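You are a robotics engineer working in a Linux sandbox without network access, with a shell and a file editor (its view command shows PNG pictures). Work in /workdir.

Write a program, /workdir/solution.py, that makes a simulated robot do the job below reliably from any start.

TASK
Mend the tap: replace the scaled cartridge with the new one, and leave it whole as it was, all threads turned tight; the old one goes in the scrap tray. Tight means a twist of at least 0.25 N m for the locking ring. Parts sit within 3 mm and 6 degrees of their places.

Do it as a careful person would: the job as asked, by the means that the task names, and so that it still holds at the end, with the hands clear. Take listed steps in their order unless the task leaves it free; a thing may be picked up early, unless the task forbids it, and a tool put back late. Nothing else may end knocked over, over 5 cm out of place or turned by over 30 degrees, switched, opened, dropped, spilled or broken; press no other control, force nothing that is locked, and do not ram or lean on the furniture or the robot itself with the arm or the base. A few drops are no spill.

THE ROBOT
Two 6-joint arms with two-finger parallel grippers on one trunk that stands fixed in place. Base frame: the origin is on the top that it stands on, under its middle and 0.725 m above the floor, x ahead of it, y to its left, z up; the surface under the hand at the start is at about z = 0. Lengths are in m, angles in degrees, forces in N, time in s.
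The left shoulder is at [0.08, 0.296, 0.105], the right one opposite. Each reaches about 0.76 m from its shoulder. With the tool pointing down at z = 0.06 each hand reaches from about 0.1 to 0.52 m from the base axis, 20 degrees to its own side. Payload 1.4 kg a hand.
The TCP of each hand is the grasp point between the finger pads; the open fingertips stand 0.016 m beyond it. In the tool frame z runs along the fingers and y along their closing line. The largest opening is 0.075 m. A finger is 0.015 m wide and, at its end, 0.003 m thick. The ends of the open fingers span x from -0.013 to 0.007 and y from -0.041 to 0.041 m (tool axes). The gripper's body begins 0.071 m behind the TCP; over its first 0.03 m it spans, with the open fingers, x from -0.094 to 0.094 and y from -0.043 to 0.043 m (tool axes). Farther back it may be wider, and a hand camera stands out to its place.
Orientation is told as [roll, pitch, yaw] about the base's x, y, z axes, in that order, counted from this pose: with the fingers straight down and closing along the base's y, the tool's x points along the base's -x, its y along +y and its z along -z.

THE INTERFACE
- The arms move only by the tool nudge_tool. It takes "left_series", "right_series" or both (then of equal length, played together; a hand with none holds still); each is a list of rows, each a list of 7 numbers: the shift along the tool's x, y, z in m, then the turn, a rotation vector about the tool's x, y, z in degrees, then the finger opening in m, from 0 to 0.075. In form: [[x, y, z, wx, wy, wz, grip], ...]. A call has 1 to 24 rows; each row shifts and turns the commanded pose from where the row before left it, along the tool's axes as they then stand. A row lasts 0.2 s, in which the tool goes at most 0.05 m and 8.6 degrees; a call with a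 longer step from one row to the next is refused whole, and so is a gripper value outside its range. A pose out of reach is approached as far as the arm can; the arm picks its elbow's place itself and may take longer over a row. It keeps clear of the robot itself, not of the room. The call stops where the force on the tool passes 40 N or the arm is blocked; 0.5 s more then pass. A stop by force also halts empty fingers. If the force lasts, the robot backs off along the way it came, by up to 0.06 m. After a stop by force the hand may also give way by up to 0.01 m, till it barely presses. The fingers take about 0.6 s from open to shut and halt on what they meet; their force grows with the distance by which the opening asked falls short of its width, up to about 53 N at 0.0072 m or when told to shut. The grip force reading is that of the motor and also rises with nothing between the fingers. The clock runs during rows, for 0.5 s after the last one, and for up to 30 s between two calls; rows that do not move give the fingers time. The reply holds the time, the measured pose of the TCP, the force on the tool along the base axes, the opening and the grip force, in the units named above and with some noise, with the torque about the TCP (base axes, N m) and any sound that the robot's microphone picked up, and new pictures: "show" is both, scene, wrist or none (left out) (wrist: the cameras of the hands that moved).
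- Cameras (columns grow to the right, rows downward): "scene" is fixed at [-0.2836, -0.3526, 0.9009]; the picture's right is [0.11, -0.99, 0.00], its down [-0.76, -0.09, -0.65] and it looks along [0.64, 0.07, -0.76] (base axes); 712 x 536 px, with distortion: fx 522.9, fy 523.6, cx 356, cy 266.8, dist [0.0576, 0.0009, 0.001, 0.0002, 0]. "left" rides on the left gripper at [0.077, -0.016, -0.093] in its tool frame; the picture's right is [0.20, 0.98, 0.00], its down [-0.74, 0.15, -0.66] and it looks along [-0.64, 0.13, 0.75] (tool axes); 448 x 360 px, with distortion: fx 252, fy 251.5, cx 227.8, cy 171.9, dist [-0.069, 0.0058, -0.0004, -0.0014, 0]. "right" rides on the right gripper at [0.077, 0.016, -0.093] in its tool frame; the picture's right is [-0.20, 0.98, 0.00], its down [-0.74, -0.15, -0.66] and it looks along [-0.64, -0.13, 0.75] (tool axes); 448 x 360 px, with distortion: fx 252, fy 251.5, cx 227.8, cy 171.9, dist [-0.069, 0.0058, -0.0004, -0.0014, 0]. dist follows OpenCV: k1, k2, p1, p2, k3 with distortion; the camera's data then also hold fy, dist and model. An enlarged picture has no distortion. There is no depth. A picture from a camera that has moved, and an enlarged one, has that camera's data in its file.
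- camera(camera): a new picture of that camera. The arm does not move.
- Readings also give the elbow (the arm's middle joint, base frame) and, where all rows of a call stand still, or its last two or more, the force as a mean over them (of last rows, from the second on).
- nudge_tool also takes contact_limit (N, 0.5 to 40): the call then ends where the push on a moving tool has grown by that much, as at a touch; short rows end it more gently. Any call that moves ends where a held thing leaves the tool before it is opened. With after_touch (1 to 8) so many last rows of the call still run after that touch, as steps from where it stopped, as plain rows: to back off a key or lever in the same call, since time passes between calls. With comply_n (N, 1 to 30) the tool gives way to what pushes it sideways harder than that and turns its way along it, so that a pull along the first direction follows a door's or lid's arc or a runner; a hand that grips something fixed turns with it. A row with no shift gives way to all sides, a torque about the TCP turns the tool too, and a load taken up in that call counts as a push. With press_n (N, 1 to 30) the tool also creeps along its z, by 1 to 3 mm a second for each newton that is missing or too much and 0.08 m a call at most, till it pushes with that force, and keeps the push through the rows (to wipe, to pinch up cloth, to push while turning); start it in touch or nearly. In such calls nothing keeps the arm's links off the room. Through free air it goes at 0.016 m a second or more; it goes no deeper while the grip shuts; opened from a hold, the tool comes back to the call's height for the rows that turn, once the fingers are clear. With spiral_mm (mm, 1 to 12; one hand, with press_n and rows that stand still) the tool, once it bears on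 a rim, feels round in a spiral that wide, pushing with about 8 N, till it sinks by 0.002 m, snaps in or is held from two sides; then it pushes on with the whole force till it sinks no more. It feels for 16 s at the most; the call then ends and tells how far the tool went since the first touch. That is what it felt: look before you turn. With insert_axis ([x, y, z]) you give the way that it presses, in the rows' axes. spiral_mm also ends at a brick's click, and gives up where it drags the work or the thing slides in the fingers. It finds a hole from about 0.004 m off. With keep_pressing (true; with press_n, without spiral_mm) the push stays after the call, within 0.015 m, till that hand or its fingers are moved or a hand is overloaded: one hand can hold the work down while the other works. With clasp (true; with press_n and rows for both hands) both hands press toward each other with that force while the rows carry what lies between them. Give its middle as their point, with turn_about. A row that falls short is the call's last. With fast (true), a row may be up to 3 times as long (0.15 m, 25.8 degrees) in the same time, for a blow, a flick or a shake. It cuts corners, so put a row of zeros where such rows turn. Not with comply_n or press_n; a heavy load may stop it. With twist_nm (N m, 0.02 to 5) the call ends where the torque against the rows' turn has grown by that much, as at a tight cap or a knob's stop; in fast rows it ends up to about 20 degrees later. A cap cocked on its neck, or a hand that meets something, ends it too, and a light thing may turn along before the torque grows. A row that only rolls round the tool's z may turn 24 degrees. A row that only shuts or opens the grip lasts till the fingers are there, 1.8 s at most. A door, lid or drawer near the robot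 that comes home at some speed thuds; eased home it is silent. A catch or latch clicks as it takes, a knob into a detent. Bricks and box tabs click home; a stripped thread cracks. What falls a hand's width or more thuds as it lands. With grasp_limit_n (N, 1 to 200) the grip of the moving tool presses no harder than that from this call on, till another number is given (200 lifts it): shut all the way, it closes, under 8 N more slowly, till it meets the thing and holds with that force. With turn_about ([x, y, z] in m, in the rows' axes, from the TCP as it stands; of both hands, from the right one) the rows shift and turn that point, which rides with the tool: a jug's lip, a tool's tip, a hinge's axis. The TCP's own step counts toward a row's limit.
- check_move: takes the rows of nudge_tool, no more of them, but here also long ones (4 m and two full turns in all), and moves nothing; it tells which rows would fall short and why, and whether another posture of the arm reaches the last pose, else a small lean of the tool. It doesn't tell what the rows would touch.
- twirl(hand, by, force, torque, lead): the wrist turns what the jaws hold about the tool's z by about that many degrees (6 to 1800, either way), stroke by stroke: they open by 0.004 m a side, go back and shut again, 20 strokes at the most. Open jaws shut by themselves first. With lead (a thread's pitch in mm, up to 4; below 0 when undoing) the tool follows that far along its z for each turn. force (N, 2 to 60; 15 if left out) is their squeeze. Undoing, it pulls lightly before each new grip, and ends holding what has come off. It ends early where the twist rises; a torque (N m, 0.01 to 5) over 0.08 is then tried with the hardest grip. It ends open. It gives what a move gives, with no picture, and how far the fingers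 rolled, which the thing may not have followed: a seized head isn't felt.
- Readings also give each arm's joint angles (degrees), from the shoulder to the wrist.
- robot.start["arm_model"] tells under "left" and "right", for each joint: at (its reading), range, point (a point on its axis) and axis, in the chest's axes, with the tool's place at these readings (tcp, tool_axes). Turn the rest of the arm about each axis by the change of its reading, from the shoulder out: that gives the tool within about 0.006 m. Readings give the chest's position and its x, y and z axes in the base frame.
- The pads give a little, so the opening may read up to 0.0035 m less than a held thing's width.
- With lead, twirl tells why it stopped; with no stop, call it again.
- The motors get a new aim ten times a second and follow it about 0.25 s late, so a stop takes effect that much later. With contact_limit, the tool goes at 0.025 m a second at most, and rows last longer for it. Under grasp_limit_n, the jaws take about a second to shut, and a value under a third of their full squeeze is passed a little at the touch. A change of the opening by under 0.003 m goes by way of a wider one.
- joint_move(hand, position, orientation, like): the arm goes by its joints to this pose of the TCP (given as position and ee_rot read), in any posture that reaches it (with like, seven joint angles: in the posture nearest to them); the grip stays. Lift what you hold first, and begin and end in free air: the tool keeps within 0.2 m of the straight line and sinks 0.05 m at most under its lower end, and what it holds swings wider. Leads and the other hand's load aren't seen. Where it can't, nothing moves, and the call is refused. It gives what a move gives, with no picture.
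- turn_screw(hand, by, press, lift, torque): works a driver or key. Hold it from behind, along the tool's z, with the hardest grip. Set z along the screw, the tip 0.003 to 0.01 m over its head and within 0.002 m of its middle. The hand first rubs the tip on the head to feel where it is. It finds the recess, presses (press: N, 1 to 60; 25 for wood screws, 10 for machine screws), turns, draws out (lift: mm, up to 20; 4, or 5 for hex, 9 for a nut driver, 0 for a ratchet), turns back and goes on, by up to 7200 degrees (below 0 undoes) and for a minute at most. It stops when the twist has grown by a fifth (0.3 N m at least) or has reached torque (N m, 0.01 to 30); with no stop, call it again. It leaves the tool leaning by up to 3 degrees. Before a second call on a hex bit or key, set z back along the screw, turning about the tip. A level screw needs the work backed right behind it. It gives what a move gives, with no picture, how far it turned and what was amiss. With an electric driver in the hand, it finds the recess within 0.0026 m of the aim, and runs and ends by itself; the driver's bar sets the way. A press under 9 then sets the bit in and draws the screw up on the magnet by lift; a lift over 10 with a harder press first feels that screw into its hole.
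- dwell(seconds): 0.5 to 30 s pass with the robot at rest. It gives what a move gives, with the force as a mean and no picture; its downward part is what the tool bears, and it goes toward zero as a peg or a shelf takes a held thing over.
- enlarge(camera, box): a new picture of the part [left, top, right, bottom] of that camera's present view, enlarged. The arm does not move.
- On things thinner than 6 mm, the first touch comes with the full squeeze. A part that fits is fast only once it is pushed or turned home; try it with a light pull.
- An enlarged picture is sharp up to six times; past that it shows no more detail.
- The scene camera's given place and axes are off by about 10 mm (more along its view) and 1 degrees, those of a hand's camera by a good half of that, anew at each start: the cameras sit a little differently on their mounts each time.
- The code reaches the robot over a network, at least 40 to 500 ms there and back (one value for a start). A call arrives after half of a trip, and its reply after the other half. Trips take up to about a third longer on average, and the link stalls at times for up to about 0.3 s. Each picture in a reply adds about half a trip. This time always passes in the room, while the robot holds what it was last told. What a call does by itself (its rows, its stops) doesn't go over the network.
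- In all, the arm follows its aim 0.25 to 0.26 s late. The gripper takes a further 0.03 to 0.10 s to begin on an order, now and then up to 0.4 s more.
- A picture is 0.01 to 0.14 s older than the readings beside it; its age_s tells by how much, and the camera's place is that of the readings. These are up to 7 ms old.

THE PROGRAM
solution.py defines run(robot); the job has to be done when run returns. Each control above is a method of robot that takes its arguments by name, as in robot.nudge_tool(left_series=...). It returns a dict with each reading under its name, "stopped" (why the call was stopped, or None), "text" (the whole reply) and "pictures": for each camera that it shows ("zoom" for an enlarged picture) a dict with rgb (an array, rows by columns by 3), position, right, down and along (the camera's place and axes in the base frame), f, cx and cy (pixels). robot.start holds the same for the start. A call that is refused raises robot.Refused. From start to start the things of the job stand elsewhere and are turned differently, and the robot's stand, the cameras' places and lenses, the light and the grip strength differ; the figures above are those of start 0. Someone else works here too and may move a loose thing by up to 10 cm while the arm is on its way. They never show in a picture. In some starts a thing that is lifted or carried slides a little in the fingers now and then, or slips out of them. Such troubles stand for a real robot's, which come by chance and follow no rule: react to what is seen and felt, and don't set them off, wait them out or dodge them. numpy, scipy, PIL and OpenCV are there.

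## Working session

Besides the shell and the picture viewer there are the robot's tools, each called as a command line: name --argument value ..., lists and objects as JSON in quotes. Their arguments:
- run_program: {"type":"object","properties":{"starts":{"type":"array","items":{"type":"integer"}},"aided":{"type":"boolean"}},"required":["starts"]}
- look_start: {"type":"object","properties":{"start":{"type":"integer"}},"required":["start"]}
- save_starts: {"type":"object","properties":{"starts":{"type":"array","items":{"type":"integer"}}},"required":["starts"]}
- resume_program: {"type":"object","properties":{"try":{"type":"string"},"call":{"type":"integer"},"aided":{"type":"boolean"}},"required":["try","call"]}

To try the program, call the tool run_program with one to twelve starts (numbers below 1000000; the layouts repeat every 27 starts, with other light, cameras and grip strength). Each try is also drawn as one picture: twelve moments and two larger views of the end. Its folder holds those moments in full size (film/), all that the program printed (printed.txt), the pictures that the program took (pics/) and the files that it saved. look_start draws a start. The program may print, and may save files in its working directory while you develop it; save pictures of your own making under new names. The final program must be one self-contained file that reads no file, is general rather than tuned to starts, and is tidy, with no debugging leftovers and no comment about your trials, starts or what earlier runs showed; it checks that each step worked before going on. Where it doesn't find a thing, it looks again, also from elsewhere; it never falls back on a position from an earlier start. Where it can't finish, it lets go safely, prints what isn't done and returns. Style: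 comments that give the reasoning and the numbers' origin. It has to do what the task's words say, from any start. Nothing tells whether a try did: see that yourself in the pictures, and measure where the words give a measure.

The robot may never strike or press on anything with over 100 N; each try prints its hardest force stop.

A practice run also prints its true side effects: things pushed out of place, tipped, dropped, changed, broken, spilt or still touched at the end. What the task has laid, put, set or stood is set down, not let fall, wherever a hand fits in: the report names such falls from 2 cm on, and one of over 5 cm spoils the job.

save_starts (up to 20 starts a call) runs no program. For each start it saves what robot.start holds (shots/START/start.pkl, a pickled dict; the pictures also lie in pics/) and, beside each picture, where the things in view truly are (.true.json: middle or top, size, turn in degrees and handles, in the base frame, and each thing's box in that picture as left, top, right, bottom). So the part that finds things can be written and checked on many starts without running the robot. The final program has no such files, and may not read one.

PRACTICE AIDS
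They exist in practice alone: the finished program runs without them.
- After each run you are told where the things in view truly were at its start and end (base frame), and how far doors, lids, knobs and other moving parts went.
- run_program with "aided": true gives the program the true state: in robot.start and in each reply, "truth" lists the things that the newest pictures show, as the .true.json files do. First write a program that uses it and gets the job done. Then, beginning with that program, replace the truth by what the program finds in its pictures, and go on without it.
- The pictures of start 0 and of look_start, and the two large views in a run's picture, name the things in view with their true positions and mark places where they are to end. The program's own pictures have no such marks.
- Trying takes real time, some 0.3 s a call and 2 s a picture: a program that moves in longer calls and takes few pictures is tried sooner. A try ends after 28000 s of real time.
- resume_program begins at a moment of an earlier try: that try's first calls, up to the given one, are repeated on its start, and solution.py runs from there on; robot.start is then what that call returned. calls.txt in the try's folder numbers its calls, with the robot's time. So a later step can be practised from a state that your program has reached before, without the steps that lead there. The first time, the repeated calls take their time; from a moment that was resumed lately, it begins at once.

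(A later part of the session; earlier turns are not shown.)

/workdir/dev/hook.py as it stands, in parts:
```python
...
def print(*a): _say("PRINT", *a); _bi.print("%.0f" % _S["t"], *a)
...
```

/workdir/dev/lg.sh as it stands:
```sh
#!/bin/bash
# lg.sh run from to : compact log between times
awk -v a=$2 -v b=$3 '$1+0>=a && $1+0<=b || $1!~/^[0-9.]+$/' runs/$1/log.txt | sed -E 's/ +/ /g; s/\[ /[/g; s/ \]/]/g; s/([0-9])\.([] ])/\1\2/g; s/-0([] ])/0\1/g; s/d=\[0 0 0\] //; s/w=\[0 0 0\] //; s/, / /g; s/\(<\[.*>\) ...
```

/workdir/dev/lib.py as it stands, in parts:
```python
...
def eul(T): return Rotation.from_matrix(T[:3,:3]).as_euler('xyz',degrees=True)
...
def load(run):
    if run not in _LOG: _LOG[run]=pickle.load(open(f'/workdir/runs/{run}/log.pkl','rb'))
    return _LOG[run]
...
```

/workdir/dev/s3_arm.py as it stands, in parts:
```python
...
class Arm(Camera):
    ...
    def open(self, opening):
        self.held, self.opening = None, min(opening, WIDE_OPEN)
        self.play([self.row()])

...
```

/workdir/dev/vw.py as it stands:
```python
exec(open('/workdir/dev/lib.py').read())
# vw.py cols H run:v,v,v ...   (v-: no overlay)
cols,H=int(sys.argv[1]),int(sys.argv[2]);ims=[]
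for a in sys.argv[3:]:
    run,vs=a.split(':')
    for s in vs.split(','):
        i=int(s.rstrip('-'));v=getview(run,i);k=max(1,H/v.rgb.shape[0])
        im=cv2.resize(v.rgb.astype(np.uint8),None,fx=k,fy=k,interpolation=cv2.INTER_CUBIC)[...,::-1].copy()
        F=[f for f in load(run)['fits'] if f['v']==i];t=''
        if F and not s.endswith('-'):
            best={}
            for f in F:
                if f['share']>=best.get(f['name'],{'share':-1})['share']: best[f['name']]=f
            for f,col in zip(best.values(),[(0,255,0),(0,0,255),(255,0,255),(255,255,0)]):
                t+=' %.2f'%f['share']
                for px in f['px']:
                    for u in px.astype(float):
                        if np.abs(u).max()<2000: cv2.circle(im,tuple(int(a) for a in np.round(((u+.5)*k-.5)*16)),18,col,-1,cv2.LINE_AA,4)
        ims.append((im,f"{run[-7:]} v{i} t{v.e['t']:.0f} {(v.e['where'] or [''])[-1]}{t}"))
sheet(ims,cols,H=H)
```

```bash
cd /workdir; dev/lg.sh 015_start18 117 128 220 | head -30; python3 - <<'E'
exec(open('/workdir/dev/lib.py').read())
L=load('015_start18')
for i,e in enumerate(L['views'][:200]):
    tr=e['truth'] or {}
    h=[v for k,v in tr.items() if 'handle' in k]
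    if h and (i in (33,34,36,37,44,47,48,49,52) or 'see_loose' in e['where'] and i>130): print(i,e['cam'],e['t'],e['where'][-2:],h[0])
E
```

```text
 117.2 #114 r 21r d=[-92.9 12 -87.5] w=[-6.5 28.1 -97.4] g=0 -> p=[311.6 -201.4 167.9] e=[-11.6 -0.2 109.4] F=[-2.2 0.4 -3.0] Tz=-0.02 o=42.5
 117.2 fit v45 handle 0.71/34 [-0.9 -1.6 0.2][-1 -0.1 0.6] -> <[308.6 -197 168.5][149.1 -29.7 -8]>
 117.2 seek v45 handle 0.69/35 [-5.3 -9.8 5.7][-9.2 3.7 -5.1] -> <[309.7 -192.8 158.7][136.9 -29.4 0]>
 119.9 #117 r 6r d=[-14.4 5.7 58] w=[-9.3 39.5 -2.9] g=0 -> p=[315.1 -199.3 106.5] e=[-2.5 37.9 107.1] F=[-0.4 -0.8 -1.3] Tz=-0.03 o=42.5
 119.9 fit v46 handle 0.67/32 [0.5 0.5 0.1][0.4 -0.5 0.2] -> <[312.7 -196.4 104.5][104.2 -32.4 10.5]>
 119.9 seek v46 handle 0.73/35 [1.4 1.9 -0.3][-0.1 0.1 -0.1] -> <[312.7 -196.3 106.2][103.2 -32.3 11.3]>
 122.1 #119 r 2r d=[-11.7 2.9 16.4] w=[0 1.4 -1] g=0 -> p=[313.7 -201.5 86.8] e=[-1.7 39.5 108.4] F=[-0.8 -0.1 -0.3] Tz=0.01 o=40.4
 122.1 PRESS [0 0 -1000] 0.05 5
 123.5 #120 r 4r d=[-9.5 0.3 11.6] g=0 cl5 -> p=[314.8 -203.5 77.3] e=[-2.2 40.1 108.2] F=[1.1 2.6 1.9] Tz=-0.02 o=40.4
 124.8 #121 r 4r d=[-11.3 0.8 10.1] w=[-0.4 -0.6 -0.1] g=0 cl5 -> p=[314.4 -203.9 77.3] e=[-2.2 40.8 108.7] F=[-1.3 -1.1 -0.2] Tz=0.0 o=40.4 STOP3
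 124.8 LET_GO right
 125.9 #122 r 1r g=58 -> p=[314.5 -203.7 77] e=[-2.1 40.7 108.8] F=[-0.3 0.5 -0.3] Tz=0.0 o=57.5
 127.3 #123 r 4r d=[31.1 -1.3 -36.1] g=58 -> p=[315.3 -204.5 122.2] e=[-1.2 40.8 109.2] F=[-0.3 -0.2 -0.7] Tz=0.02 o=57.5
 127.3 STRIP cover dome
 127.3 FETCH right cover dome
 127.3 LOOKOUT left 0
 127.3 CALIBRATE
 127.3 CHOOSE right cover dome <[274.3 -44.1 55.8][-0.4 -1.5 94.5]> 
 127.3 = <[0 0 24][180 0 120]>
 127.3 PICK_UP right cover dome <[0 0 24][180 0 120]>
33 right 89.0 ['locate', 'hover'] {'name': 'tap handle', 'centre': [0.351, -0.269, 0.013], 'size': [0.044, 0.1, 0.026], 'yaw': -114.0, 'tilt': 180, 'foot_top_z': [0.0, 0.027]}
34 right 89.0 ['locate', 'see_loose'] {'name': 'tap handle', 'centre': [0.351, -0.269, 0.013], 'size': [0.044, 0.1, 0.026], 'yaw': -114.0, 'tilt': 180, 'foot_top_z': [0.0, 0.027]}
36 right 94.0 ['locate', 'hover'] {'name': 'tap handle', 'centre': [0.351, -0.269, 0.013], 'size': [0.044, 0.1, 0.026], 'yaw': -114.0, 'tilt': 180, 'foot_top_z': [0.0, 0.027]}
37 right 94.0 ['locate', 'see_loose'] {'name': 'tap handle', 'centre': [0.351, -0.269, 0.013], 'size': [0.044, 0.1, 0.026], 'yaw': -114.0, 'tilt': 180, 'foot_top_z': [0.0, 0.027]}
44 right 117.2 ['park', 'set_down'] {'name': 'tap handle', 'centre': [0.322, -0.189, 0.144], 'size': [0.044, 0.1, 0.026], 'yaw': -11.0, 'tilt': 139, 'foot_top_z': [0.1, 0.187]}
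47 right 135.0 ['pick_up', 'track_tap'] {'name': 'tap handle', 'centre': [0.343, -0.234, 0.018], 'size': [0.044, 0.1, 0.026], 'yaw': 21.0, 'tilt': 90, 'foot_top_z': [-0.011, 0.047]}
48 right 137.3 ['pick_up', 'track_tap'] {'name': 'tap handle', 'centre': [0.343, -0.234, 0.018], 'size': [0.044, 0.1, 0.026], 'yaw': 21.0, 'tilt': 90, 'foot_top_z': [-0.011, 0.047]}
49 right 140.2 ['pick_up', 'track_tap'] {'name': 'tap handle', 'centre': [0.343, -0.234, 0.018], 'size': [0.044, 0.1, 0.026], 'yaw': 21.0, 'tilt': 90, 'foot_top_z': [-0.011, 0.047]}
52 right 152.3 ['park', 'set_down'] {'name': 'tap handle', 'centre': [0.343, -0.234, 0.018], 'size': [0.044, 0.1, 0.026], 'yaw': 21.0, 'tilt': 90, 'foot_top_z': [-0.011, 0.047]}
133 right 569.1 ['locate', 'see_loose'] {'name': 'tap handle', 'centre': [0.343, -0.234, 0.018], 'size': [0.044, 0.1, 0.026], 'yaw': 21.0, 'tilt': 90, 'foot_top_z': [-0.011, 0.047]}
146 right 612.1 ['locate', 'see_loose'] {'name': 'tap handle', 'centre': [0.343, -0.234, 0.018], 'size': [0.044, 0.1, 0.026], 'yaw': 21.0, 'tilt': 90, 'foot_top_z': [-0.011, 0.047]}
147 right 612.1 ['locate', 'see_loose'] {'name': 'tap handle', 'centre': [0.343, -0.234, 0.018], 'size': [0.044, 0.1, 0.026], 'yaw': 21.0, 'tilt': 90, 'foot_top_z': [-0.011, 0.047]}
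148 right 612.1 ['locate', 'see_loose'] {'name': 'tap handle', 'centre': [0.343, -0.234, 0.018], 'size': [0.044, 0.1, 0.026], 'yaw': 21.0, 'tilt': 90, 'foot_top_z': [-0.011, 0.047]}
149 right 612.1 ['locate', 'see_loose'] {'name': 'tap handle', 'centre': [0.343, -0.234, 0.018], 'size': [0.044, 0.1, 0.026], 'yaw': 21.0, 'tilt': 90, 'foot_top_z': [-0.011, 0.047]}
150 right 612.1 ['locate', 'see_loose'] {'name': 'tap handle', 'centre': [0.343, -0.234, 0.018], 'size': [0.044, 0.1, 0.026], 'yaw': 21.0, 'tilt': 90, 'foot_top_z': [-0.011, 0.047]}
151 right 612.1 ['locate', 'see_loose'] {'name': 'tap handle', 'centre': [0.343, -0.234, 0.018], 'size': [0.044, 0.1, 0.026], 'yaw': 21.0, 'tilt': 90, 'foot_top_z': [-0.011, 0.047]}
152 right 612.1 ['locate', 'see_loose'] {'name': 'tap handle', 'centre': [0.343, -0.234, 0.018], 'size': [0.044, 0.1, 0.026], 'yaw': 21.0, 'tilt': 90, 'foot_top_z': [-0.011, 0.047]}
154 scene 612.1 ['search', 'see_loose'] {'name': 'tap handle', 'centre': [0.343, -0.234, 0.018], 'size': [0.044, 0.1, 0.026], 'yaw': 21.0, 'tilt': 90, 'foot_top_z': [-0.011, 0.047]}
155 scene 612.1 ['search', 'see_loose'] {'name': 'tap handle', 'centre': [0.343, -0.234, 0.018], 'size': [0.044, 0.1, 0.026], 'yaw': 21.0, 'tilt': 90, 'foot_top_z': [-0.011, 0.047]}
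156 scene 612.1 ['search', 'see_loose'] {'name': 'tap handle', 'centre': [0.343, -0.234, 0.018], 'size': [0.044, 0.1, 0.026], 'yaw': 21.0, 'tilt': 90, 'foot_top_z': [-0.011, 0.047]}
157 scene 612.1 ['search', 'see_loose'] {'name': 'tap handle', 'centre': [0.343, -0.234, 0.018], 'size': [0.044, 0.1, 0.026], 'yaw': 21.0, 'tilt': 90, 'foot_top_z': [-0.011, 0.047]}
158 scene 612.1 ['search', 'see_loose'] {'name': 'tap handle', 'centre': [0.343, -0.234, 0.018], 'size': [0.044, 0.1, 0.026], 'yaw': 21.0, 'tilt': 90, 'foot_top_z': [-0.011, 0.047]}
159 scene 612.1 ['search', 'see_loose'] {'name': 'tap handle', 'centre': [0.343, -0.234, 0.018], 'size': [0.044, 0.1, 0.026], 'yaw': 21.0, 'tilt': 90, 'foot_top_z': [-0.011, 0.047]}
160 scene 612.1 ['search', 'see_loose'] {'name': 'tap handle', 'centre': [0.343, -0.234, 0.018], 'size': [0.044, 0.1, 0.026], 'yaw': 21.0, 'tilt': 90, 'foot_top_z': [-0.011, 0.047]}
162 right 641.2 ['search', 'see_loose'] {'name': 'tap handle', 'centre': [0.343, -0.234, 0.018], 'size': [0.044, 0.1, 0.026], 'yaw': 21.0, 'tilt': 90, 'foot_top_z': [-0.011, 0.047]}
163 right 641.2 ['search', 'see_loose'] {'name': 'tap handle', 'centre': [0.343, -0.234, 0.018], 'size': [0.044, 0.1, 0.026], 'yaw': 21.0, 'tilt': 90, 'foot_top_z': [-0.011, 0.047]}
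164 right 641.2 ['search', 'see_loose'] {'name': 'tap handle', 'centre': [0.343, -0.234, 0.018], 'size': [0.044, 0.1, 0.026], 'yaw': 21.0, 'tilt': 90, 'foot_top_z': [-0.011, 0.047]}
165 right 641.2 ['search', 'see_loose'] {'name': 'tap handle', 'centre': [0.343, -0.234, 0.018], 'size': [0.044, 0.1, 0.026], 'yaw': 21.0, 'tilt': 90, 'foot_top_z': [-0.011, 0.047]}
166 right 641.2 ['search', 'see_loose'] {'name': 'tap handle', 'centre': [0.343, -0.234, 0.018], 'size': [0.044, 0.1, 0.026], 'yaw': 21.0, 'tilt': 90, 'foot_top_z': [-0.011, 0.047]}
167 right 641.2 ['search', 'see_loose'] {'name': 'tap handle', 'centre': [0.343, -0.234, 0.018], 'size': [0.044, 0.1, 0.026], 'yaw': 21.0, 'tilt': 90, 'foot_top_z': [-0.011, 0.047]}
168 right 641.2 ['search', 'see_loose'] {'name': 'tap handle', 'centre': [0.343, -0.234, 0.018], 'size': [0.044, 0.1, 0.026], 'yaw': 21.0, 'tilt': 90, 'foot_top_z': [-0.011, 0.047]}
170 scene 641.2 ['search', 'see_loose'] {'name': 'tap handle', 'centre': [0.343, -0.234, 0.018], 'size': [0.044, 0.1, 0.026], 'yaw': 21.0, 'tilt': 90, 'foot_top_z': [-0.011, 0.047]}
171 scene 641.2 ['search', 'see_loose'] {'name': 'tap handle', 'centre': [0.343, -0.234, 0.018], 'size': [0.044, 0.1, 0.026], 'yaw': 21.0, 'tilt': 90, 'foot_top_z': [-0.011, 0.047]}
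172 scene 641.2 ['search', 'see_loose'] {'name': 'tap handle', 'centre': [0.343, -0.234, 0.018], 'size': [0.044, 0.1, 0.026], 'yaw': 21.0, 'tilt': 90, 'foot_top_z': [-0.011, 0.047]}
173 scene 641.2 ['search', 'see_loose'] {'name': 'tap handle', 'centre': [0.343, -0.234, 0.018], 'size': [0.044, 0.1, 0.026], 'yaw': 21.0, 'tilt': 90, 'foot_top_z': [-0.011, 0.047]}
174 scene 641.2 ['search', 'see_loose'] {'name': 'tap handle', 'centre': [0.343, -0.234, 0.018], 'size': [0.044, 0.1, 0.026], 'yaw': 21.0, 'tilt': 90, 'foot_top_z': [-0.011, 0.047]}
175 scene 641.2 ['search', 'see_loose'] {'name': 'tap handle', 'centre': [0.343, -0.234, 0.018], 'size': [0.044, 0.1, 0.026], 'yaw': 21.0, 'tilt': 90, 'foot_top_z': [-0.011, 0.047]}
176 scene 641.2 ['search', 'see_loose'] {'name': 'tap handle', 'centre': [0.343, -0.234, 0.018], 'size': [0.044, 0.1, 0.026], 'yaw': 21.0, 'tilt': 90, 'foot_top_z': [-0.011, 0.047]}
178 right 670.1 ['search', 'see_loose'] {'name': 'tap handle', 'centre': [0.343, -0.234, 0.018], 'size': [0.044, 0.1, 0.026], 'yaw': 21.0, 'tilt': 90, 'foot_top_z': [-0.011, 0.047]}
179 right 670.1 ['search', 'see_loose'] {'name': 'tap handle', 'centre': [0.343, -0.234, 0.018], 'size': [0.044, 0.1, 0.026], 'yaw': 21.0, 'tilt': 90, 'foot_top_z': [-0.011, 0.047]}
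180 right 670.1 ['search', 'see_loose'] {'name': 'tap handle', 'centre': [0.343, -0.234, 0.018], 'size': [0.044, 0.1, 0.026], 'yaw': 21.0, 'tilt': 90, 'foot_top_z': [-0.011, 0.047]}
181 right 670.1 ['search', 'see_loose'] {'name': 'tap handle', 'centre': [0.343, -0.234, 0.018], 'size': [0.044, 0.1, 0.026], 'yaw': 21.0, 'tilt': 90, 'foot_top_z': [-0.011, 0.047]}
182 right 670.1 ['search', 'see_loose'] {'name': 'tap handle', 'centre': [0.343, -0.234, 0.018], 'size': [0.044, 0.1, 0.026], 'yaw': 21.0, 'tilt': 90, 'foot_top_z': [-0.011, 0.047]}
183 right 670.1 ['search', 'see_loose'] {'name': 'tap handle', 'centre': [0.343, -0.234, 0.018], 'size': [0.044, 0.1, 0.026], 'yaw': 21.0, 'tilt': 90, 'foot_top_z': [-0.011, 0.047]}
184 right 670.1 ['search', 'see_loose'] {'name': 'tap handle', 'centre': [0.343, -0.234, 0.018], 'size': [0.044, 0.1, 0.026], 'yaw': 21.0, 'tilt': 90, 'foot_top_z': [-0.011, 0.047]}
186 scene 670.1 ['search', 'see_loose'] {'name': 'tap handle', 'centre': [0.343, -0.234, 0.018], 'size': [0.044, 0.1, 0.026], 'yaw': 21.0, 'tilt': 90, 'foot_top_z': [-0.011, 0.047]}
187 scene 670.1 ['search', 'see_loose'] {'name': 'tap handle', 'centre': [0.343, -0.234, 0.018], 'size': [0.044, 0.1, 0.026], 'yaw': 21.0, 'tilt': 90, 'foot_top_z': [-0.011, 0.047]}
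188 scene 670.1 ['search', 'see_loose'] {'name': 'tap handle', 'centre': [0.343, -0.234, 0.018], 'size': [0.044, 0.1, 0.026], 'yaw': 21.0, 'tilt': 90, 'foot_top_z': [-0.011, 0.047]}
189 scene 670.1 ['search', 'see_loose'] {'name': 'tap handle', 'centre': [0.343, -0.234, 0.018], 'size': [0.044, 0.1, 0.026], 'yaw': 21.0, 'tilt': 90, 'foot_top_z': [-0.011, 0.047]}
190 scene 670.1 ['search', 'see_loose'] {'name': 'tap handle', 'centre': [0.343, -0.234, 0.018], 'size': [0.044, 0.1, 0.026], 'yaw': 21.0, 'tilt': 90, 'foot_top_z': [-0.011, 0.047]}
191 scene 670.1 ['search', 'see_loose'] {'name': 'tap handle', 'centre': [0.343, -0.234, 0.018], 'size': [0.044, 0.1, 0.026], 'yaw': 21.0, 'tilt': 90, 'foot_top_z': [-0.011, 0.047]}
192 scene 670.1 ['search', 'see_loose'] {'name': 'tap handle', 'centre': [0.343, -0.234, 0.018], 'size': [0.044, 0.1, 0.026], 'yaw': 21.0, 'tilt': 90, 'foot_top_z': [-0.011, 0.047]}
194 right 699.8 ['search', 'see_loose'] {'name': 'tap handle', 'centre': [0.343, -0.234, 0.018], 'size': [0.044, 0.1, 0.026], 'yaw': 21.0, 'tilt': 90, 'foot_top_z': [-0.011, 0.047]}
195 right 699.8 ['search', 'see_loose'] {'name': 'tap handle', 'centre': [0.343, -0.234, 0.018], 'size': [0.044, 0.1, 0.026], 'yaw': 21.0, 'tilt': 90, 'foot_top_z': [-0.011, 0.047]}
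196 right 699.8 ['search', 'see_loose'] {'name': 'tap handle', 'centre': [0.343, -0.234, 0.018], 'size': [0.044, 0.1, 0.026], 'yaw': 21.0, 'tilt': 90, 'foot_top_z': [-0.011, 0.047]}
197 right 699.8 ['search', 'see_loose'] {'name': 'tap handle', 'centre': [0.343, -0.234, 0.018], 'size': [0.044, 0.1, 0.026], 'yaw': 21.0, 'tilt': 90, 'foot_top_z': [-0.011, 0.047]}
198 right 699.8 ['search', 'see_loose'] {'name': 'tap handle', 'centre': [0.343, -0.234, 0.018], 'size': [0.044, 0.1, 0.026], 'yaw': 21.0, 'tilt': 90, 'foot_top_z': [-0.011, 0.047]}
199 right 699.8 ['search', 'see_loose'] {'name': 'tap handle', 'centre': [0.343, -0.234, 0.018], 'size': [0.044, 0.1, 0.026], 'yaw': 21.0, 'tilt': 90, 'foot_top_z': [-0.011, 0.047]}
```

```bash
cd /workdir; for r in runs/01[0-5]*; do grep -H -E "slipped" $r/printed.txt | cut -c6-90; done | head -40; for r in runs/01[345]*; do grep -H -B1 -E "PRINT.*slipped" $r/log.txt | grep "#" | sed -E 's/ +/ /g' | cut -c6-200; done
```

```text
015_start18/printed.txt:84 Trouble: the handle slipped.
015_start6/printed.txt:317 Trouble: the new cartridge slipped.
015_start18/log.txt- 83.8 #82 r 6r d=[-42. 56.6 8.4] w=[ -3.8 0.3 -16.7] g=0 -> p=[ 271.4 -201. 164.7] e=[0.3, -10.2, 24.7] F=[2.3, 0.8, 0.4] Tz=0.06 o=12.2 heard: thud stopped in row 6 (right ha
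015_start6/log.txt- 316.6 #237 l 12r d=[ -65.1 -149.6 -89.1] w=[ 4.8 -15. 37.7] g=0 -> p=[142.3 116.1 167.9] e=[0.0, -12.7, -66.4] F=[-0.5, 1.2, -1.2] Tz=-0.08 o=0.0 heard: thud stopped in row 12
```

```bash
cd /workdir; ls runs | cut -c1-3 | uniq -c | tr '\n' ' '; echo; grep -l -E "thud|left the tool" runs/*/log.txt runs/*/printed.txt 2>/dev/null | tr '\n' ' '; echo; grep -H -E "thud|left the tool|slipped" runs/0[01]*/log.txt | sed -E 's/ +/ /g' | cut -c6-190 | head -40
```

```text
      1 003       1 004       4 005       1 006       1 007       1 008       1 009       4 010       2 011       3 012       6 013      12 014      12 015 
runs/013_start5/log.txt runs/013_start9/log.txt runs/014_start3/log.txt runs/014_start9/log.txt runs/015_start18/log.txt runs/015_start6/log.txt 
013_start5/log.txt: 175.4 #128 r 15r d=[0. 0. 0.] w=[ 0. 0. -200.] g=0 -> p=[ 334.5 -113.4 81.5] e=[-0.7, -7.6, 28.3] F=[2.2, 1.4, 0.4] Tz=0.01 o=0.0 stopped in row 9 (right hand): the 
013_start9/log.txt: 181.4 #154 r 15r d=[-142.6 -220.8 -23.9] w=[13.8 -3.6 50. ] g=0 -> p=[ 272.3 -439.3 165.7] e=[0.5, -12.6, -33.3] F=[-0.5, 0.8, -1.6] Tz=-0.04 o=4.2 heard: thud stopp
014_start3/log.txt: 35.5 #36 r 13r d=[-150.3 -140.9 -18.1] w=[ -0.3 -4. -21.2] g=0 -> p=[ 156.7 -109.3 167.6] e=[6.9, -9.9, 27.3] F=[0.1, -1.4, -1.3] Tz=0.02 o=9.2 stopped in row 9 (rig
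014_start9/log.txt: 49.9 #51 r 1r d=[ 1.3 -4.1 12.4] w=[-0.1 0.6 0.1] g=0 -> p=[ 427.2 -379.9 51.6] e=[3.5, -0.1, -12.1] F=[1.3, 0.2, 2.2] Tz=-0.04 o=21.8 stopped in row 1 (right hand):
015_start18/log.txt: 83.8 #82 r 6r d=[-42. 56.6 8.4] w=[ -3.8 0.3 -16.7] g=0 -> p=[ 271.4 -201. 164.7] e=[0.3, -10.2, 24.7] F=[2.3, 0.8, 0.4] Tz=0.06 o=12.2 heard: thud stopped in row 6
015_start18/log.txt: 83.8 PRINT Trouble: the handle slipped.
015_start6/log.txt: 316.6 #237 l 12r d=[ -65.1 -149.6 -89.1] w=[ 4.8 -15. 37.7] g=0 -> p=[142.3 116.1 167.9] e=[0.0, -12.7, -66.4] F=[-0.5, 1.2, -1.2] Tz=-0.08 o=0.0 heard: thud stopped
015_start6/log.txt: 316.6 PRINT Trouble: the new cartridge slipped.
```

```bash
cd /workdir
python3 - <<'E'
exec(open('/workdir/dev/lib.py').read())
import os
for run in sorted(os.listdir('/workdir/runs')):
    if run[:3] not in('015','014'): continue
    L=load(run); out=[]
    by={}
    for f in L['fits']:
        if f['where'][-1:]==['see_tap']: by.setdefault(f['v'],[]).append(f)
    for v,F in by.items():
        if len(F)==4:
            a,b=F[1],F[3]
            s=[f['count']*(2-1/max(f['share'],.01)) for f in (a,b)]
            if max(s)>0: out.append(f"v{v}{L['views'][v]['cam'][0]} "+" ".join(f"{f['share']:.2f}/{f['count']}={x:.0f}({eul(f['pose'])[2]:.0f})" for f,x in zip((a,b),s)))
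    print(run,' | '.join(out))
E
```

```text
014_start0 v1s 0.77/97=68(135) 0.63/106=43(135) | v4r 0.78/93=66(136) 0.75/102=68(136)
014_start1 v2s 0.62/77=29(135) 0.56/94=20(135) | v5r 0.54/67=11(135) 0.58/81=23(135)
014_start10 v1s 0.73/88=55(91) 0.58/96=27(91) | v4l 0.56/70=16(94) 0.59/82=26(94)
014_start11 v1s 0.69/79=44(-90) 0.40/79=-41(-90) | v5r 0.80/33=25(-91) 0.39/50=-27(-90)
014_start14 v1s 0.69/86=47(136) 0.67/103=52(136) | v4r 0.98/91=89(-44) 0.77/151=107(-44)
014_start19 v1s 0.78/97=69(135) 0.52/105=9(135) | v4r 0.80/98=73(131) 0.82/112=87(131)
014_start2 v2s 0.59/76=24(89) 0.40/84=-43(89) | v5r 0.86/49=41(92) 0.83/50=40(92) | v7r 0.58/71=19(92) 0.63/89=37(92)
014_start3 v1s 0.75/72=48(-90) 0.48/89=-7(-90) | v4r 0.82/67=52(-87) 0.47/68=-9(-87) | v8s 0.75/72=48(-90) 0.48/88=-9(-90) | v10r 0.80/66=50(-87) 0.68/70=37(-87)
014_start4 v1s 0.64/75=33(134) 0.64/81=35(134) | v4r 0.56/68=15(136) 0.57/80=20(136)
014_start5 v1s 0.53/60=6(136) 0.37/59=-41(136) | v6r 0.97/56=54(-45) 0.83/123=98(-44)
014_start7 v1s 0.63/88=37(136) 0.47/106=-12(136) | v8r 0.76/93=64(135) 0.76/93=64(135) | v10r 0.51/48=1(136) 0.49/65=-4(136)
014_start9 v2s 0.80/77=58(134) 0.56/79=18(134) | v5r 0.64/71=31(136) 0.58/79=21(135)
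015_start12 v1s 0.80/152=113(45) 0.51/101=2(-135) | v6l 0.69/101=56(44) 0.51/96=2(-136)
015_start13 v1s 0.81/153=116(-45) 0.47/107=-13(135) | v5r 0.62/102=39(136) 0.81/145=111(-44)
015_start15 v1s 0.80/150=112(-44) 0.46/103=-20(136) | v5r 0.88/155=133(-43) 0.43/91=-31(137)
015_start17 v1s 0.79/143=104(-90) 0.45/101=-21(90) | v5r 0.87/153=131(-89) 0.60/116=39(91)
015_start18 v2s 0.79/150=110(-89) 0.51/114=5(91) | v6r 0.86/122=102(-85) 0.69/124=69(94)
015_start20 v8r 0.91/80=72(-94) 0.48/67=-6(86) | v11r 0.85/148=121(-94) 0.58/103=28(86)
015_start22 v1s 0.72/144=88(-45) 0.34/69=-63(136) | v5r 0.87/155=131(-44) 0.53/117=12(136)
015_start23 v13r 0.74/141=92(-40) 0.53/110=11(140) | v15r 0.72/129=78(-40) 0.50/107=-2(140)
015_start24 v1s 0.72/144=87(-91) 0.42/95=-36(89) | v5r 0.88/150=130(-93) 0.74/114=73(87)
015_start26 v1s 0.78/153=109(-45) 0.43/86=-29(135) | v5r 0.80/141=106(-45) 0.48/104=-10(135)
015_start6 v1s 0.62/115=44(-89) 0.46/100=-19(91) | v5r 0.86/151=126(-89) 0.56/113=26(91)
015_start8 v1s 0.81/161=123(-46) 0.51/113=5(134) | v5r 0.55/117=20(133) 0.75/138=91(-47)
```

```bash
cd /workdir; grep -n "PRINT" runs/015_start12/log.txt | head -12; dev/lg.sh 015_start12 280 296 190 | grep -v -E "CALIBRATE|LOOKOUT" | head -30; T=$(grep -E "PRINT.*does not sit" runs/015_start12/log.txt | head -1 | awk '{print $1}'); dev/lg.sh 015_start12 $(echo "$T-16"|bc) $(echo "$T+6"|bc) 190 | grep -v -E "CALIBRATE|LOOKOUT" | head -40
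```

```text
386: 263.3 PRINT Trouble: the new cartridge is not where it was.
442: 290.9 PRINT Trouble: the hand cannot bring the new cartridge to its seat.
880: 587.1 PRINT Trouble: the handle does not sit in its place.
1000: 653.9 PRINT Trouble: the handle does not sit in its place.
1166: 773.5 PRINT Trouble: the left hand cannot see the handle.
1312: 877.9 PRINT Trouble: the left hand cannot see the handle.
1458: 975.5 PRINT Trouble: the left hand cannot see the handle.
1604:1076.4 PRINT Trouble: the left hand cannot see the handle.
1606:1076.4 PRINT Not done: gave up on the handle
 280.9 #204 l 2r d=[-1.4 -0.3 33.4] w=[0 -0.4 -0.1] g=50 -> p=[113.5 -31.5 64.3] e=[0.9 2.1 -74.9] F=[0.9 -1.5 1.0] Tz=0.01 o=49.6
 281.8 #205 l 1r d=[1.9 0.2 3.2] w=[-0.1 0.1 0.1] g=50 -> p=[113 -29 59] e=[1.1 2.5 -75.0] F=[0.6 -1.0 -0.8] Tz=-0.02 o=49.6
 281.8 TRACK_LOOSE left new cartridge
 281.8 seek v66 new_cartridge 0.88/94 [-1.3 -2.6 -0.3][0.1 0.2 0] -> <[112.2 -30.4 7.8][2.5 -0.3 0.1]>
 283.5 #207 l 1r d=[-4.2 -1.5 12.3] w=[0.2 -0.1 -0.1] g=50 -> p=[112.8 -33.9 49.2] e=[1.1 2.1 -75.0] F=[0.8 0.1 1.8] Tz=0.0 o=49.6
 284.4 #208 l 1r d=[1.8 -0.3 2.5] w=[0.2 0.3 -0.1] g=50 -> p=[113.5 -32.7 47.1] e=[0.9 2.5 -74.7] F=[0.9 -3.6 0.5] Tz=0.03 o=49.6
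 284.4 TRACK_LOOSE left new cartridge
 284.4 seek v67 new_cartridge 0.85/92 [0.4 -0.8 0][0.1 0.1 0] -> <[112.6 -31.2 7.8][2.6 -0.2 0.1]>
 286.1 #210 l 1r d=[-0.8 -0.4 0.6] w=[0 0 0.2] g=50 -> p=[113.4 -33.2 45.7] e=[0.9 2.6 -74.7] F=[-0.5 -0.6 1.2] Tz=-0.04 o=49.6
 287.0 #211 l 1r d=[0.5 -0.8 -1] w=[0 -0.1 0.2] g=50 -> p=[112.8 -32.9 44.5] e=[0.9 2.5 -75.0] F=[0.7 -0.6 0.9] Tz=0.01 o=49.6
 287.0 TRACK_LOOSE left new cartridge
 287.0 seek v68 new_cartridge 0.84/90 [-1.1 -0.1 0.2][0 0 0] -> <[111.5 -31.3 7.9][2.6 -0.2 0.1]>
 289.4 #213 l 1r g=0 gl30 -> p=[112.6 -32.2 43.7] e=[0.9 2.7 -74.9] F=[0.4 0.3 0.3] Tz=-0.01 o=33.8
 290.9 #214 l 4r d=[1.2 0.4 -25] g=0 -> p=[112.4 -33.1 66.2] e=[0.9 3.1 -75.0] F=[-0.8 2.2 -1.1] Tz=-0.03 o=33.8
 290.9 fit v69 new_cartridge 0.81/62 [0.1 -0.5 1.2][-0.3 0 0] -> <[112.3 -31.7 31][3 -0.1 0.1]>
 290.9 seek v69 new_cartridge 0.81/62 [0.1 -0.6 0.9][0 0.1 0] -> <[112.4 -31.7 30.7][3.2 0 0.1]>
 290.9 PUT_ON new cartridge
 290.9 CHOOSE left new cartridge <[133 169.8 45.3][2.2 -1.2 43.2]> (<[-1.3 -0.1 35.8][179.7 0 104.9]>,<[-1.3 -0.1 35.8][179.7 0.1 119.9]>,<[-1.3 -0.1 35.8][179.8 0.1 134.9]>,<[-1.3 -0.1 35.8
 290.9 PRINT Trouble: the hand cannot bring the new cartridge to its seat.
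 290.9 RECOVER new cartridge
 293.3 #216 l 5r g=0 -> p=[112.4 -33.2 66.3] e=[0.9 3.1 -75.0] F=[0.4 0.4 -1.0] Tz=0.0 o=33.8
 293.3 fit v70 new_cartridge 0.83/64 [0 0 0.2][-0.2 0 0] -> <[112.1 -31.9 31][2.8 -0.2 0]>
 293.3 seek v70 new_cartridge 0.83/64 [0 0 -0.1][0 0 0] -> <[112.1 -31.9 30.8][2.9 -0.1 0.1]>
 293.3 PARK left (left)
 293.3 FREE_SPOT (left) new cartridge ()
 293.3 = [190 -10 0]
 293.3 SET_DOWN left [190 -10 0] woodbash: bc: command not found
bash: bc: command not found
```

```bash
cd /workdir; dev/lg.sh 015_start12 570 600 190 | grep -v -E "CALIBRATE|LOOKOUT" | head -50
```

```text
 570.9 #433 l 14r d=[121 -112.5 -127.5] w=[7.6 -0.9 35.4] g=0 -> p=[132.8 164.3 155.2] e=[1.1 0.0 -61.8] F=[-0.3 -0.6 -1.4] Tz=0.01 o=42.9
 570.9 fit v128 handle 0.83/73 [0 0 0.1][0.2 -0.1 -0.2] -> <[130.5 168.2 135.8][1.7 -1.7 42.9]>
 570.9 seek v128 handle 0.83/73 [0 0 0.1][0.2 -0.1 -0.2] -> <[130.5 168.2 135.8][1.7 -1.7 42.9]>
 570.9 seek v129 0.80/98 [2.2 0.2 -1][0.3 -0.1 0.2] -> <[134 176.3 3.4][2.4 -1.6 43.5]>
 573.6 #436 l 2r d=[-0.3 4.9 16.7] w=[0.2 0.6 -0.5] g=0 -> p=[138 166.9 139.1] e=[1.0 0.7 -61.1] F=[0.4 -1.9 -0.6] Tz=0.01 o=42.9
 574.5 #437 l 1r d=[0.6 -1.3 0.5] w=[0.1 -0.1 0.2] g=0 -> p=[137.5 166.6 138.9] e=[1.0 0.7 -61.2] F=[0.7 -0.4 -0.5] Tz=-0.03 o=42.9
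 574.5 fit v130 handle 0.78/69 [0 -0.1 -0.3][-0.2 0 0] -> <[135.4 170.6 119.4][2.1 -1.8 43.5]>
 574.5 seek v130 handle 0.78/69 [0 -0.1 -0.2][-0.2 0 0] -> <[135.4 170.6 119.4][2.1 -1.8 43.5]>
 574.5 seek v131 0.84/99 [-1.7 0 0.2][0.2 -0.1 0] -> <[132.8 175.1 3.5][2.5 -1.7 43.4]>
 577.4 #440 l 1r d=[-0.5 -2 5] w=[0.2 0.4 0.1] g=0 -> p=[136 165 134.3] e=[0.6 0.9 -61.2] F=[1.6 0.0 -1.2] Tz=-0.02 o=42.9
 578.4 #441 l 1r d=[0.6 -0.2 0.4] w=[-0.2 0.1 0.1] g=0 -> p=[135.1 165.6 132.9] e=[0.7 1.1 -61.5] F=[0.1 1.2 0.7] Tz=-0.05 o=42.9
 579.2 #442 l 1r d=[-0.3 0.3 -1] w=[-0.1 -0.1 -0.2] g=0 -> p=[135.1 165.6 133] e=[0.6 1.1 -61.4] F=[0.0 -0.1 -0.8] Tz=-0.03 o=42.9
 580.1 #443 l 1r d=[-0.3 0.3 -0.9] w=[-0.2 -0.1 -0.1] g=0 -> p=[136.1 166.2 132.8] e=[1.1 1.1 -61.4] F=[0.5 1.3 -2.6] Tz=0.02 o=42.9
 580.1 PRESS [-5.5 44.3 -999] 0.034 9
 581.9 #444 l 5r d=[0.4 -0.1 19] g=0 cl9 -> p=[136.1 165.3 114.2] e=[1.0 0.8 -61.3] F=[1.1 -2.2 -0.2] Tz=0.02 o=42.9
 583.4 #445 l 5r d=[2 0.7 19] w=[-0.1 0.3 0.1] g=0 cl9 -> p=[136.1 165.6 112] e=[0.9 0.0 -61.3] F=[0.5 1.5 -1.2] Tz=0.03 o=42.9 heard: snap STOP4
 584.8 #446 l 5r d=[2 0.6 18.9] w=[-0.2 1.1 0.1] g=0 cl9 -> p=[136.1 165.3 112] e=[0.8 0.0 -61.3] F=[0.1 1.1 0.2] Tz=0.01 o=42.9 STOP4
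 584.8 LET_GO left [5.5 -44.3 999]
 585.9 #447 l 1r g=58 -> p=[136.1 165.3 112] e=[0.8 0.0 -61.3] F=[-0.2 -0.2 -0.1] Tz=0.02 o=58.0
 587.1 #448 l 3r d=[-1.4 -0.1 -33.1] g=58 -> p=[136.9 163.6 144.1] e=[0.8 0.0 -61.3] F=[0.8 0.7 -1.6] Tz=-0.05 o=58.0
 587.1 SEE_ON_TAP handle
 587.1 seek v132 0.87/103 [0.5 0.3 -0.3][0.5 -0.1 0.1] -> <[133 175.8 3.2][3.1 -1.8 43.5]>
 587.1 seek v132 seated 0.73/36 [0 -0.1 -15.1][0 -0.2 11] -> <[134.2 170.5 88.9][3.1 -1.9 42.5]>
 587.1 = <[0 -0.1 85.9][0 -0.2 -1]>
 587.1 PRINT Trouble: the handle does not sit in its place.
 587.1 RECOVER handle
 587.1 HOVER left [133 175.8 3.2]
 590.0 #451 l 3r d=[4.5 3 -21.5] w=[0.5 -10 -1.8] g=58 -> p=[136.8 168.6 166.8] e=[0.0 -10.5 -59.9] F=[-0.5 -1.3 2.1] Tz=0.02 o=58.0
 590.0 SEE_ON_TAP handle
 590.0 seek v134 0.84/62 [1.6 0.4 -2.4][-0.6 0.2 0.5] -> <[133.8 177.3 0.9][2.4 -1.6 44]>
 590.0 seek v134 seated 0.48/23 [-0.1 0.1 -13.6][0 0 13.9] -> <[134.5 172.9 88.3][2.4 -1.8 46]>
 590.0 = <[0 0.1 87.4][0 0 1.9]>
 590.0 REFIT handle
 590.0 FETCH left handle .
 590.0 CHOOSE left handle <[134.5 172.9 88.3][2.4 -1.8 46]> 
 590.0 = <[0 0 22][180 0 75]>
 590.0 PICK_UP left handle <[0 0 22][180 0 75]>
 593.8 #455 l 1r g=59 -> p=[136.6 169.2 166.2] e=[0.1 -10.3 -59.8] F=[0.2 -0.6 0.4] Tz=0.01 o=58.8
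 595.1 #456 l 3r d=[5 -0.9 26.3] w=[-1.1 13.1 -0.7] g=59 -> p=[137.3 171 139.9] e=[1.1 2.4 -58.7] F=[0.0 0.0 0.5] Tz=0.06 o=58.8
 595.1 seek v135 0.75/122 [-1.6 0.1 2.9][0.1 -0.3 -0.6] -> <[132.6 176.1 3.8][2.6 -1.9 43.5]>
 597.4 #458 l 1r d=[-0.4 -4.1 13.1] w=[-0.2 0.6 0.8] g=59 -> p=[132.1 169.3 125.6] e=[1.3 3.6 -59.7] F=[0.9 1.9 -0.1] Tz=-0.05 o=58.8
 597.4 seek v136 0.79/129 [-1 -1.5 0.1][0 0.6 -0.2] -> <[132.9 174.3 3.9][2.6 -1.3 43.3]>
 599.7 #460 l 1r d=[-2.8 2 12.5] w=[0.6 -0.8 0.1] g=59 -> p=[135.3 167.3 112.5] e=[1.1 2.9 -59.7] F=[0.1 -0.6 0.8] Tz=0.0 o=58.8
```

```bash
cd /workdir; grep -n "PRINT" runs/015_start24/log.txt | head -3; T=$(grep -E "PRINT" runs/015_start24/log.txt | head -1 | awk '{print int($1)}'); dev/lg.sh 015_start24 $((T-3)) $((T+1)) 230 | grep -v -E "CALIBRATE|LOOKOUT" | head -40;  grep -E "CHOOSE.*handle" -A1 runs/015_start24/log.txt | cut -c1-150 | head -8
```

```text
918: 642.5 PRINT Trouble: the hand cannot bring the handle to its seat.
969: 665.5 PRINT Trouble: the handle is not where it was.
1026: 695.4 PRINT Trouble: the hand cannot bring the handle to its seat.
 641.0 #465 r 1r g=0 gl30 -> p=[303.7 -189.8 22.9] e=[-0.5 -4.4 24.6] F=[0.5 0.5 0.1] Tz=-0.04 o=43.1
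 642.5 #466 r 4r d=[-1.9 -0.2 -24.9] g=0 -> p=[302.7 -188.7 43.5] e=[-0.5 -3.9 24.6] F=[0.0 0.0 -1.9] Tz=0.02 o=43.1
 642.5 fit v156 handle 0.83/74 [-0.5 1.1 0.5][0.1 0.2 0.5] -> <[304.4 -187.7 22.8][3.8 1.8 -94.8]>
 642.5 seek v156 handle 0.83/74 [-0.5 1.1 0.4][0.2 0.3 0.4] -> <[304.5 -187.7 22.7][3.9 1.9 -94.8]>
 642.5 PUT_ON handle
 642.5 CHOOSE right handle <[264.6 -29.9 94.2][3.7 4.4 -93.5]> (<[-0.5 -0.1 20.3][-179.8 -0.2 -60.6]>)
 642.5 PRINT Trouble: the hand cannot bring the handle to its seat.
 642.5 RECOVER handle
  85.5   CHOOSE right handle <[273.2 -28.8 101. ][  3.2   4.6 -93.2]> (<[14.1  0.  16.9][ 144.   -18.7 -113.9]>,<[11.  -0.  19.1][ 153.4  -14.5 -116.6
  85.5   = <[ 0. -0. 22.][180.   0. -60.]>
--
 623.3   CHOOSE right handle <[ 321.8 -190.2    8.1][  5.3   2.4 -95.9]> (<[14.1  0.  16.9][ 144.   -18.7 -113.9]>,<[11.   0.  19.1][ 153.4  -14.5 -11
 623.3   = <[ 0. -0. 22.][180.   0. -60.]>
--
 642.5   CHOOSE right handle <[264.6 -29.9  94.2][  3.7   4.4 -93.5]> (<[-0.5 -0.1 20.3][-179.8   -0.2  -60.6]>)
 642.5 PRINT Trouble: the hand cannot bring the handle to its seat.
```

```bash
cd /workdir; python3 dev/vw.py 3 400 015_start12:132,133-,134,135,130,131; dev/lg.sh 015_start12 650 662 190 | grep -v -E "CALIBRATE|LOOKOUT" | head -30
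```

```text
 650.2 #505 l 5r d=[1.9 0 19] w=[-0.1 0.3 0] g=0 cl9 -> p=[133.6 169.6 114.2] e=[0.6 1.4 -58.1] F=[-1.7 1.4 -0.7] Tz=-0.02 o=43.4 heard: snap STOP5
 651.5 #506 l 5r d=[3.3 0.8 19] w=[-0.3 1.9 0.2] g=0 cl9 -> p=[133.2 169.5 114.3] e=[0.8 1.8 -58.3] F=[-1.0 2.2 -0.4] Tz=-0.09 o=43.4 STOP3
 651.5 LET_GO left [17.1 -47.8 998.7]
 652.6 #507 l 1r g=58 -> p=[132.8 169.8 113.7] e=[0.8 2.3 -58.3] F=[-0.6 0.2 0.6] Tz=-0.02 o=58.2
 653.9 #508 l 3r d=[-0.3 0.1 -27.3] g=58 -> p=[133.6 168 139.9] e=[0.8 2.4 -58.3] F=[0.0 1.1 -0.9] Tz=-0.02 o=58.2
 653.9 SEE_ON_TAP handle
 653.9 seek v150 0.93/113 [-0.1 -0.4 0.1][-0.1 -0.1 -0.1] -> <[132.6 175.8 3.3][3.6 -1.6 43.4]>
 653.9 seek v150 seated 0.78/36 [-0.2 0.2 -15.2][-0.1 -0.2 10.8] -> <[134.2 170.4 89][3.5 -1.7 42.2]>
 653.9 = <[-0.2 0.2 85.8][-0.1 -0.2 -1.2]>
 653.9 PRINT Trouble: the handle does not sit in its place.
 653.9 RECOVER handle
 656.3 #510 l 1r g=58 -> p=[133.6 167.8 139.9] e=[0.8 2.4 -58.3] F=[0.6 0.9 -0.3] Tz=-0.04 o=58.2
 657.4 #511 l 2r d=[0 0 -0.1] g=58 -> p=[133.6 167.8 139.9] e=[0.8 2.4 -58.3] F=[0.4 0.0 0.3] Tz=-0.06 o=58.2
 657.4 HOVER left [132.6 175.8 3.3]
 658.9 #513 l 3r d=[1 3.4 -25.3] w=[1 -12.4 1.3] g=58 -> p=[134.9 171.5 164.4] e=[-0.1 -9.4 -59.7] F=[-0.2 -0.8 -0.1] Tz=0.05 o=58.2
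 658.9 SEE_ON_TAP handle
 658.9 seek v152 0.82/66 [1.7 0.3 -2.2][-0.8 0.1 0.6] -> <[133.6 177.3 1.2][2.8 -1.6 44]>
 658.9 seek v152 seated 0.39/19 [-0.3 0.2 -14.3][-0.1 0 14.1] -> <[134.4 172.6 87.8][2.6 -1.6 46]>
 658.9 seek v152 seated 0.35/35 [-2.2 0.2 -17.7][2.1 16.1 133] -> <[131.4 172.8 91.6][3.7 -3.2 178.2]>
 658.9 REFIT handle
 658.9 FETCH left handle .
 658.9 LOCATE left handle
 658.9 HOVER left [134.9 169.3 0]
```

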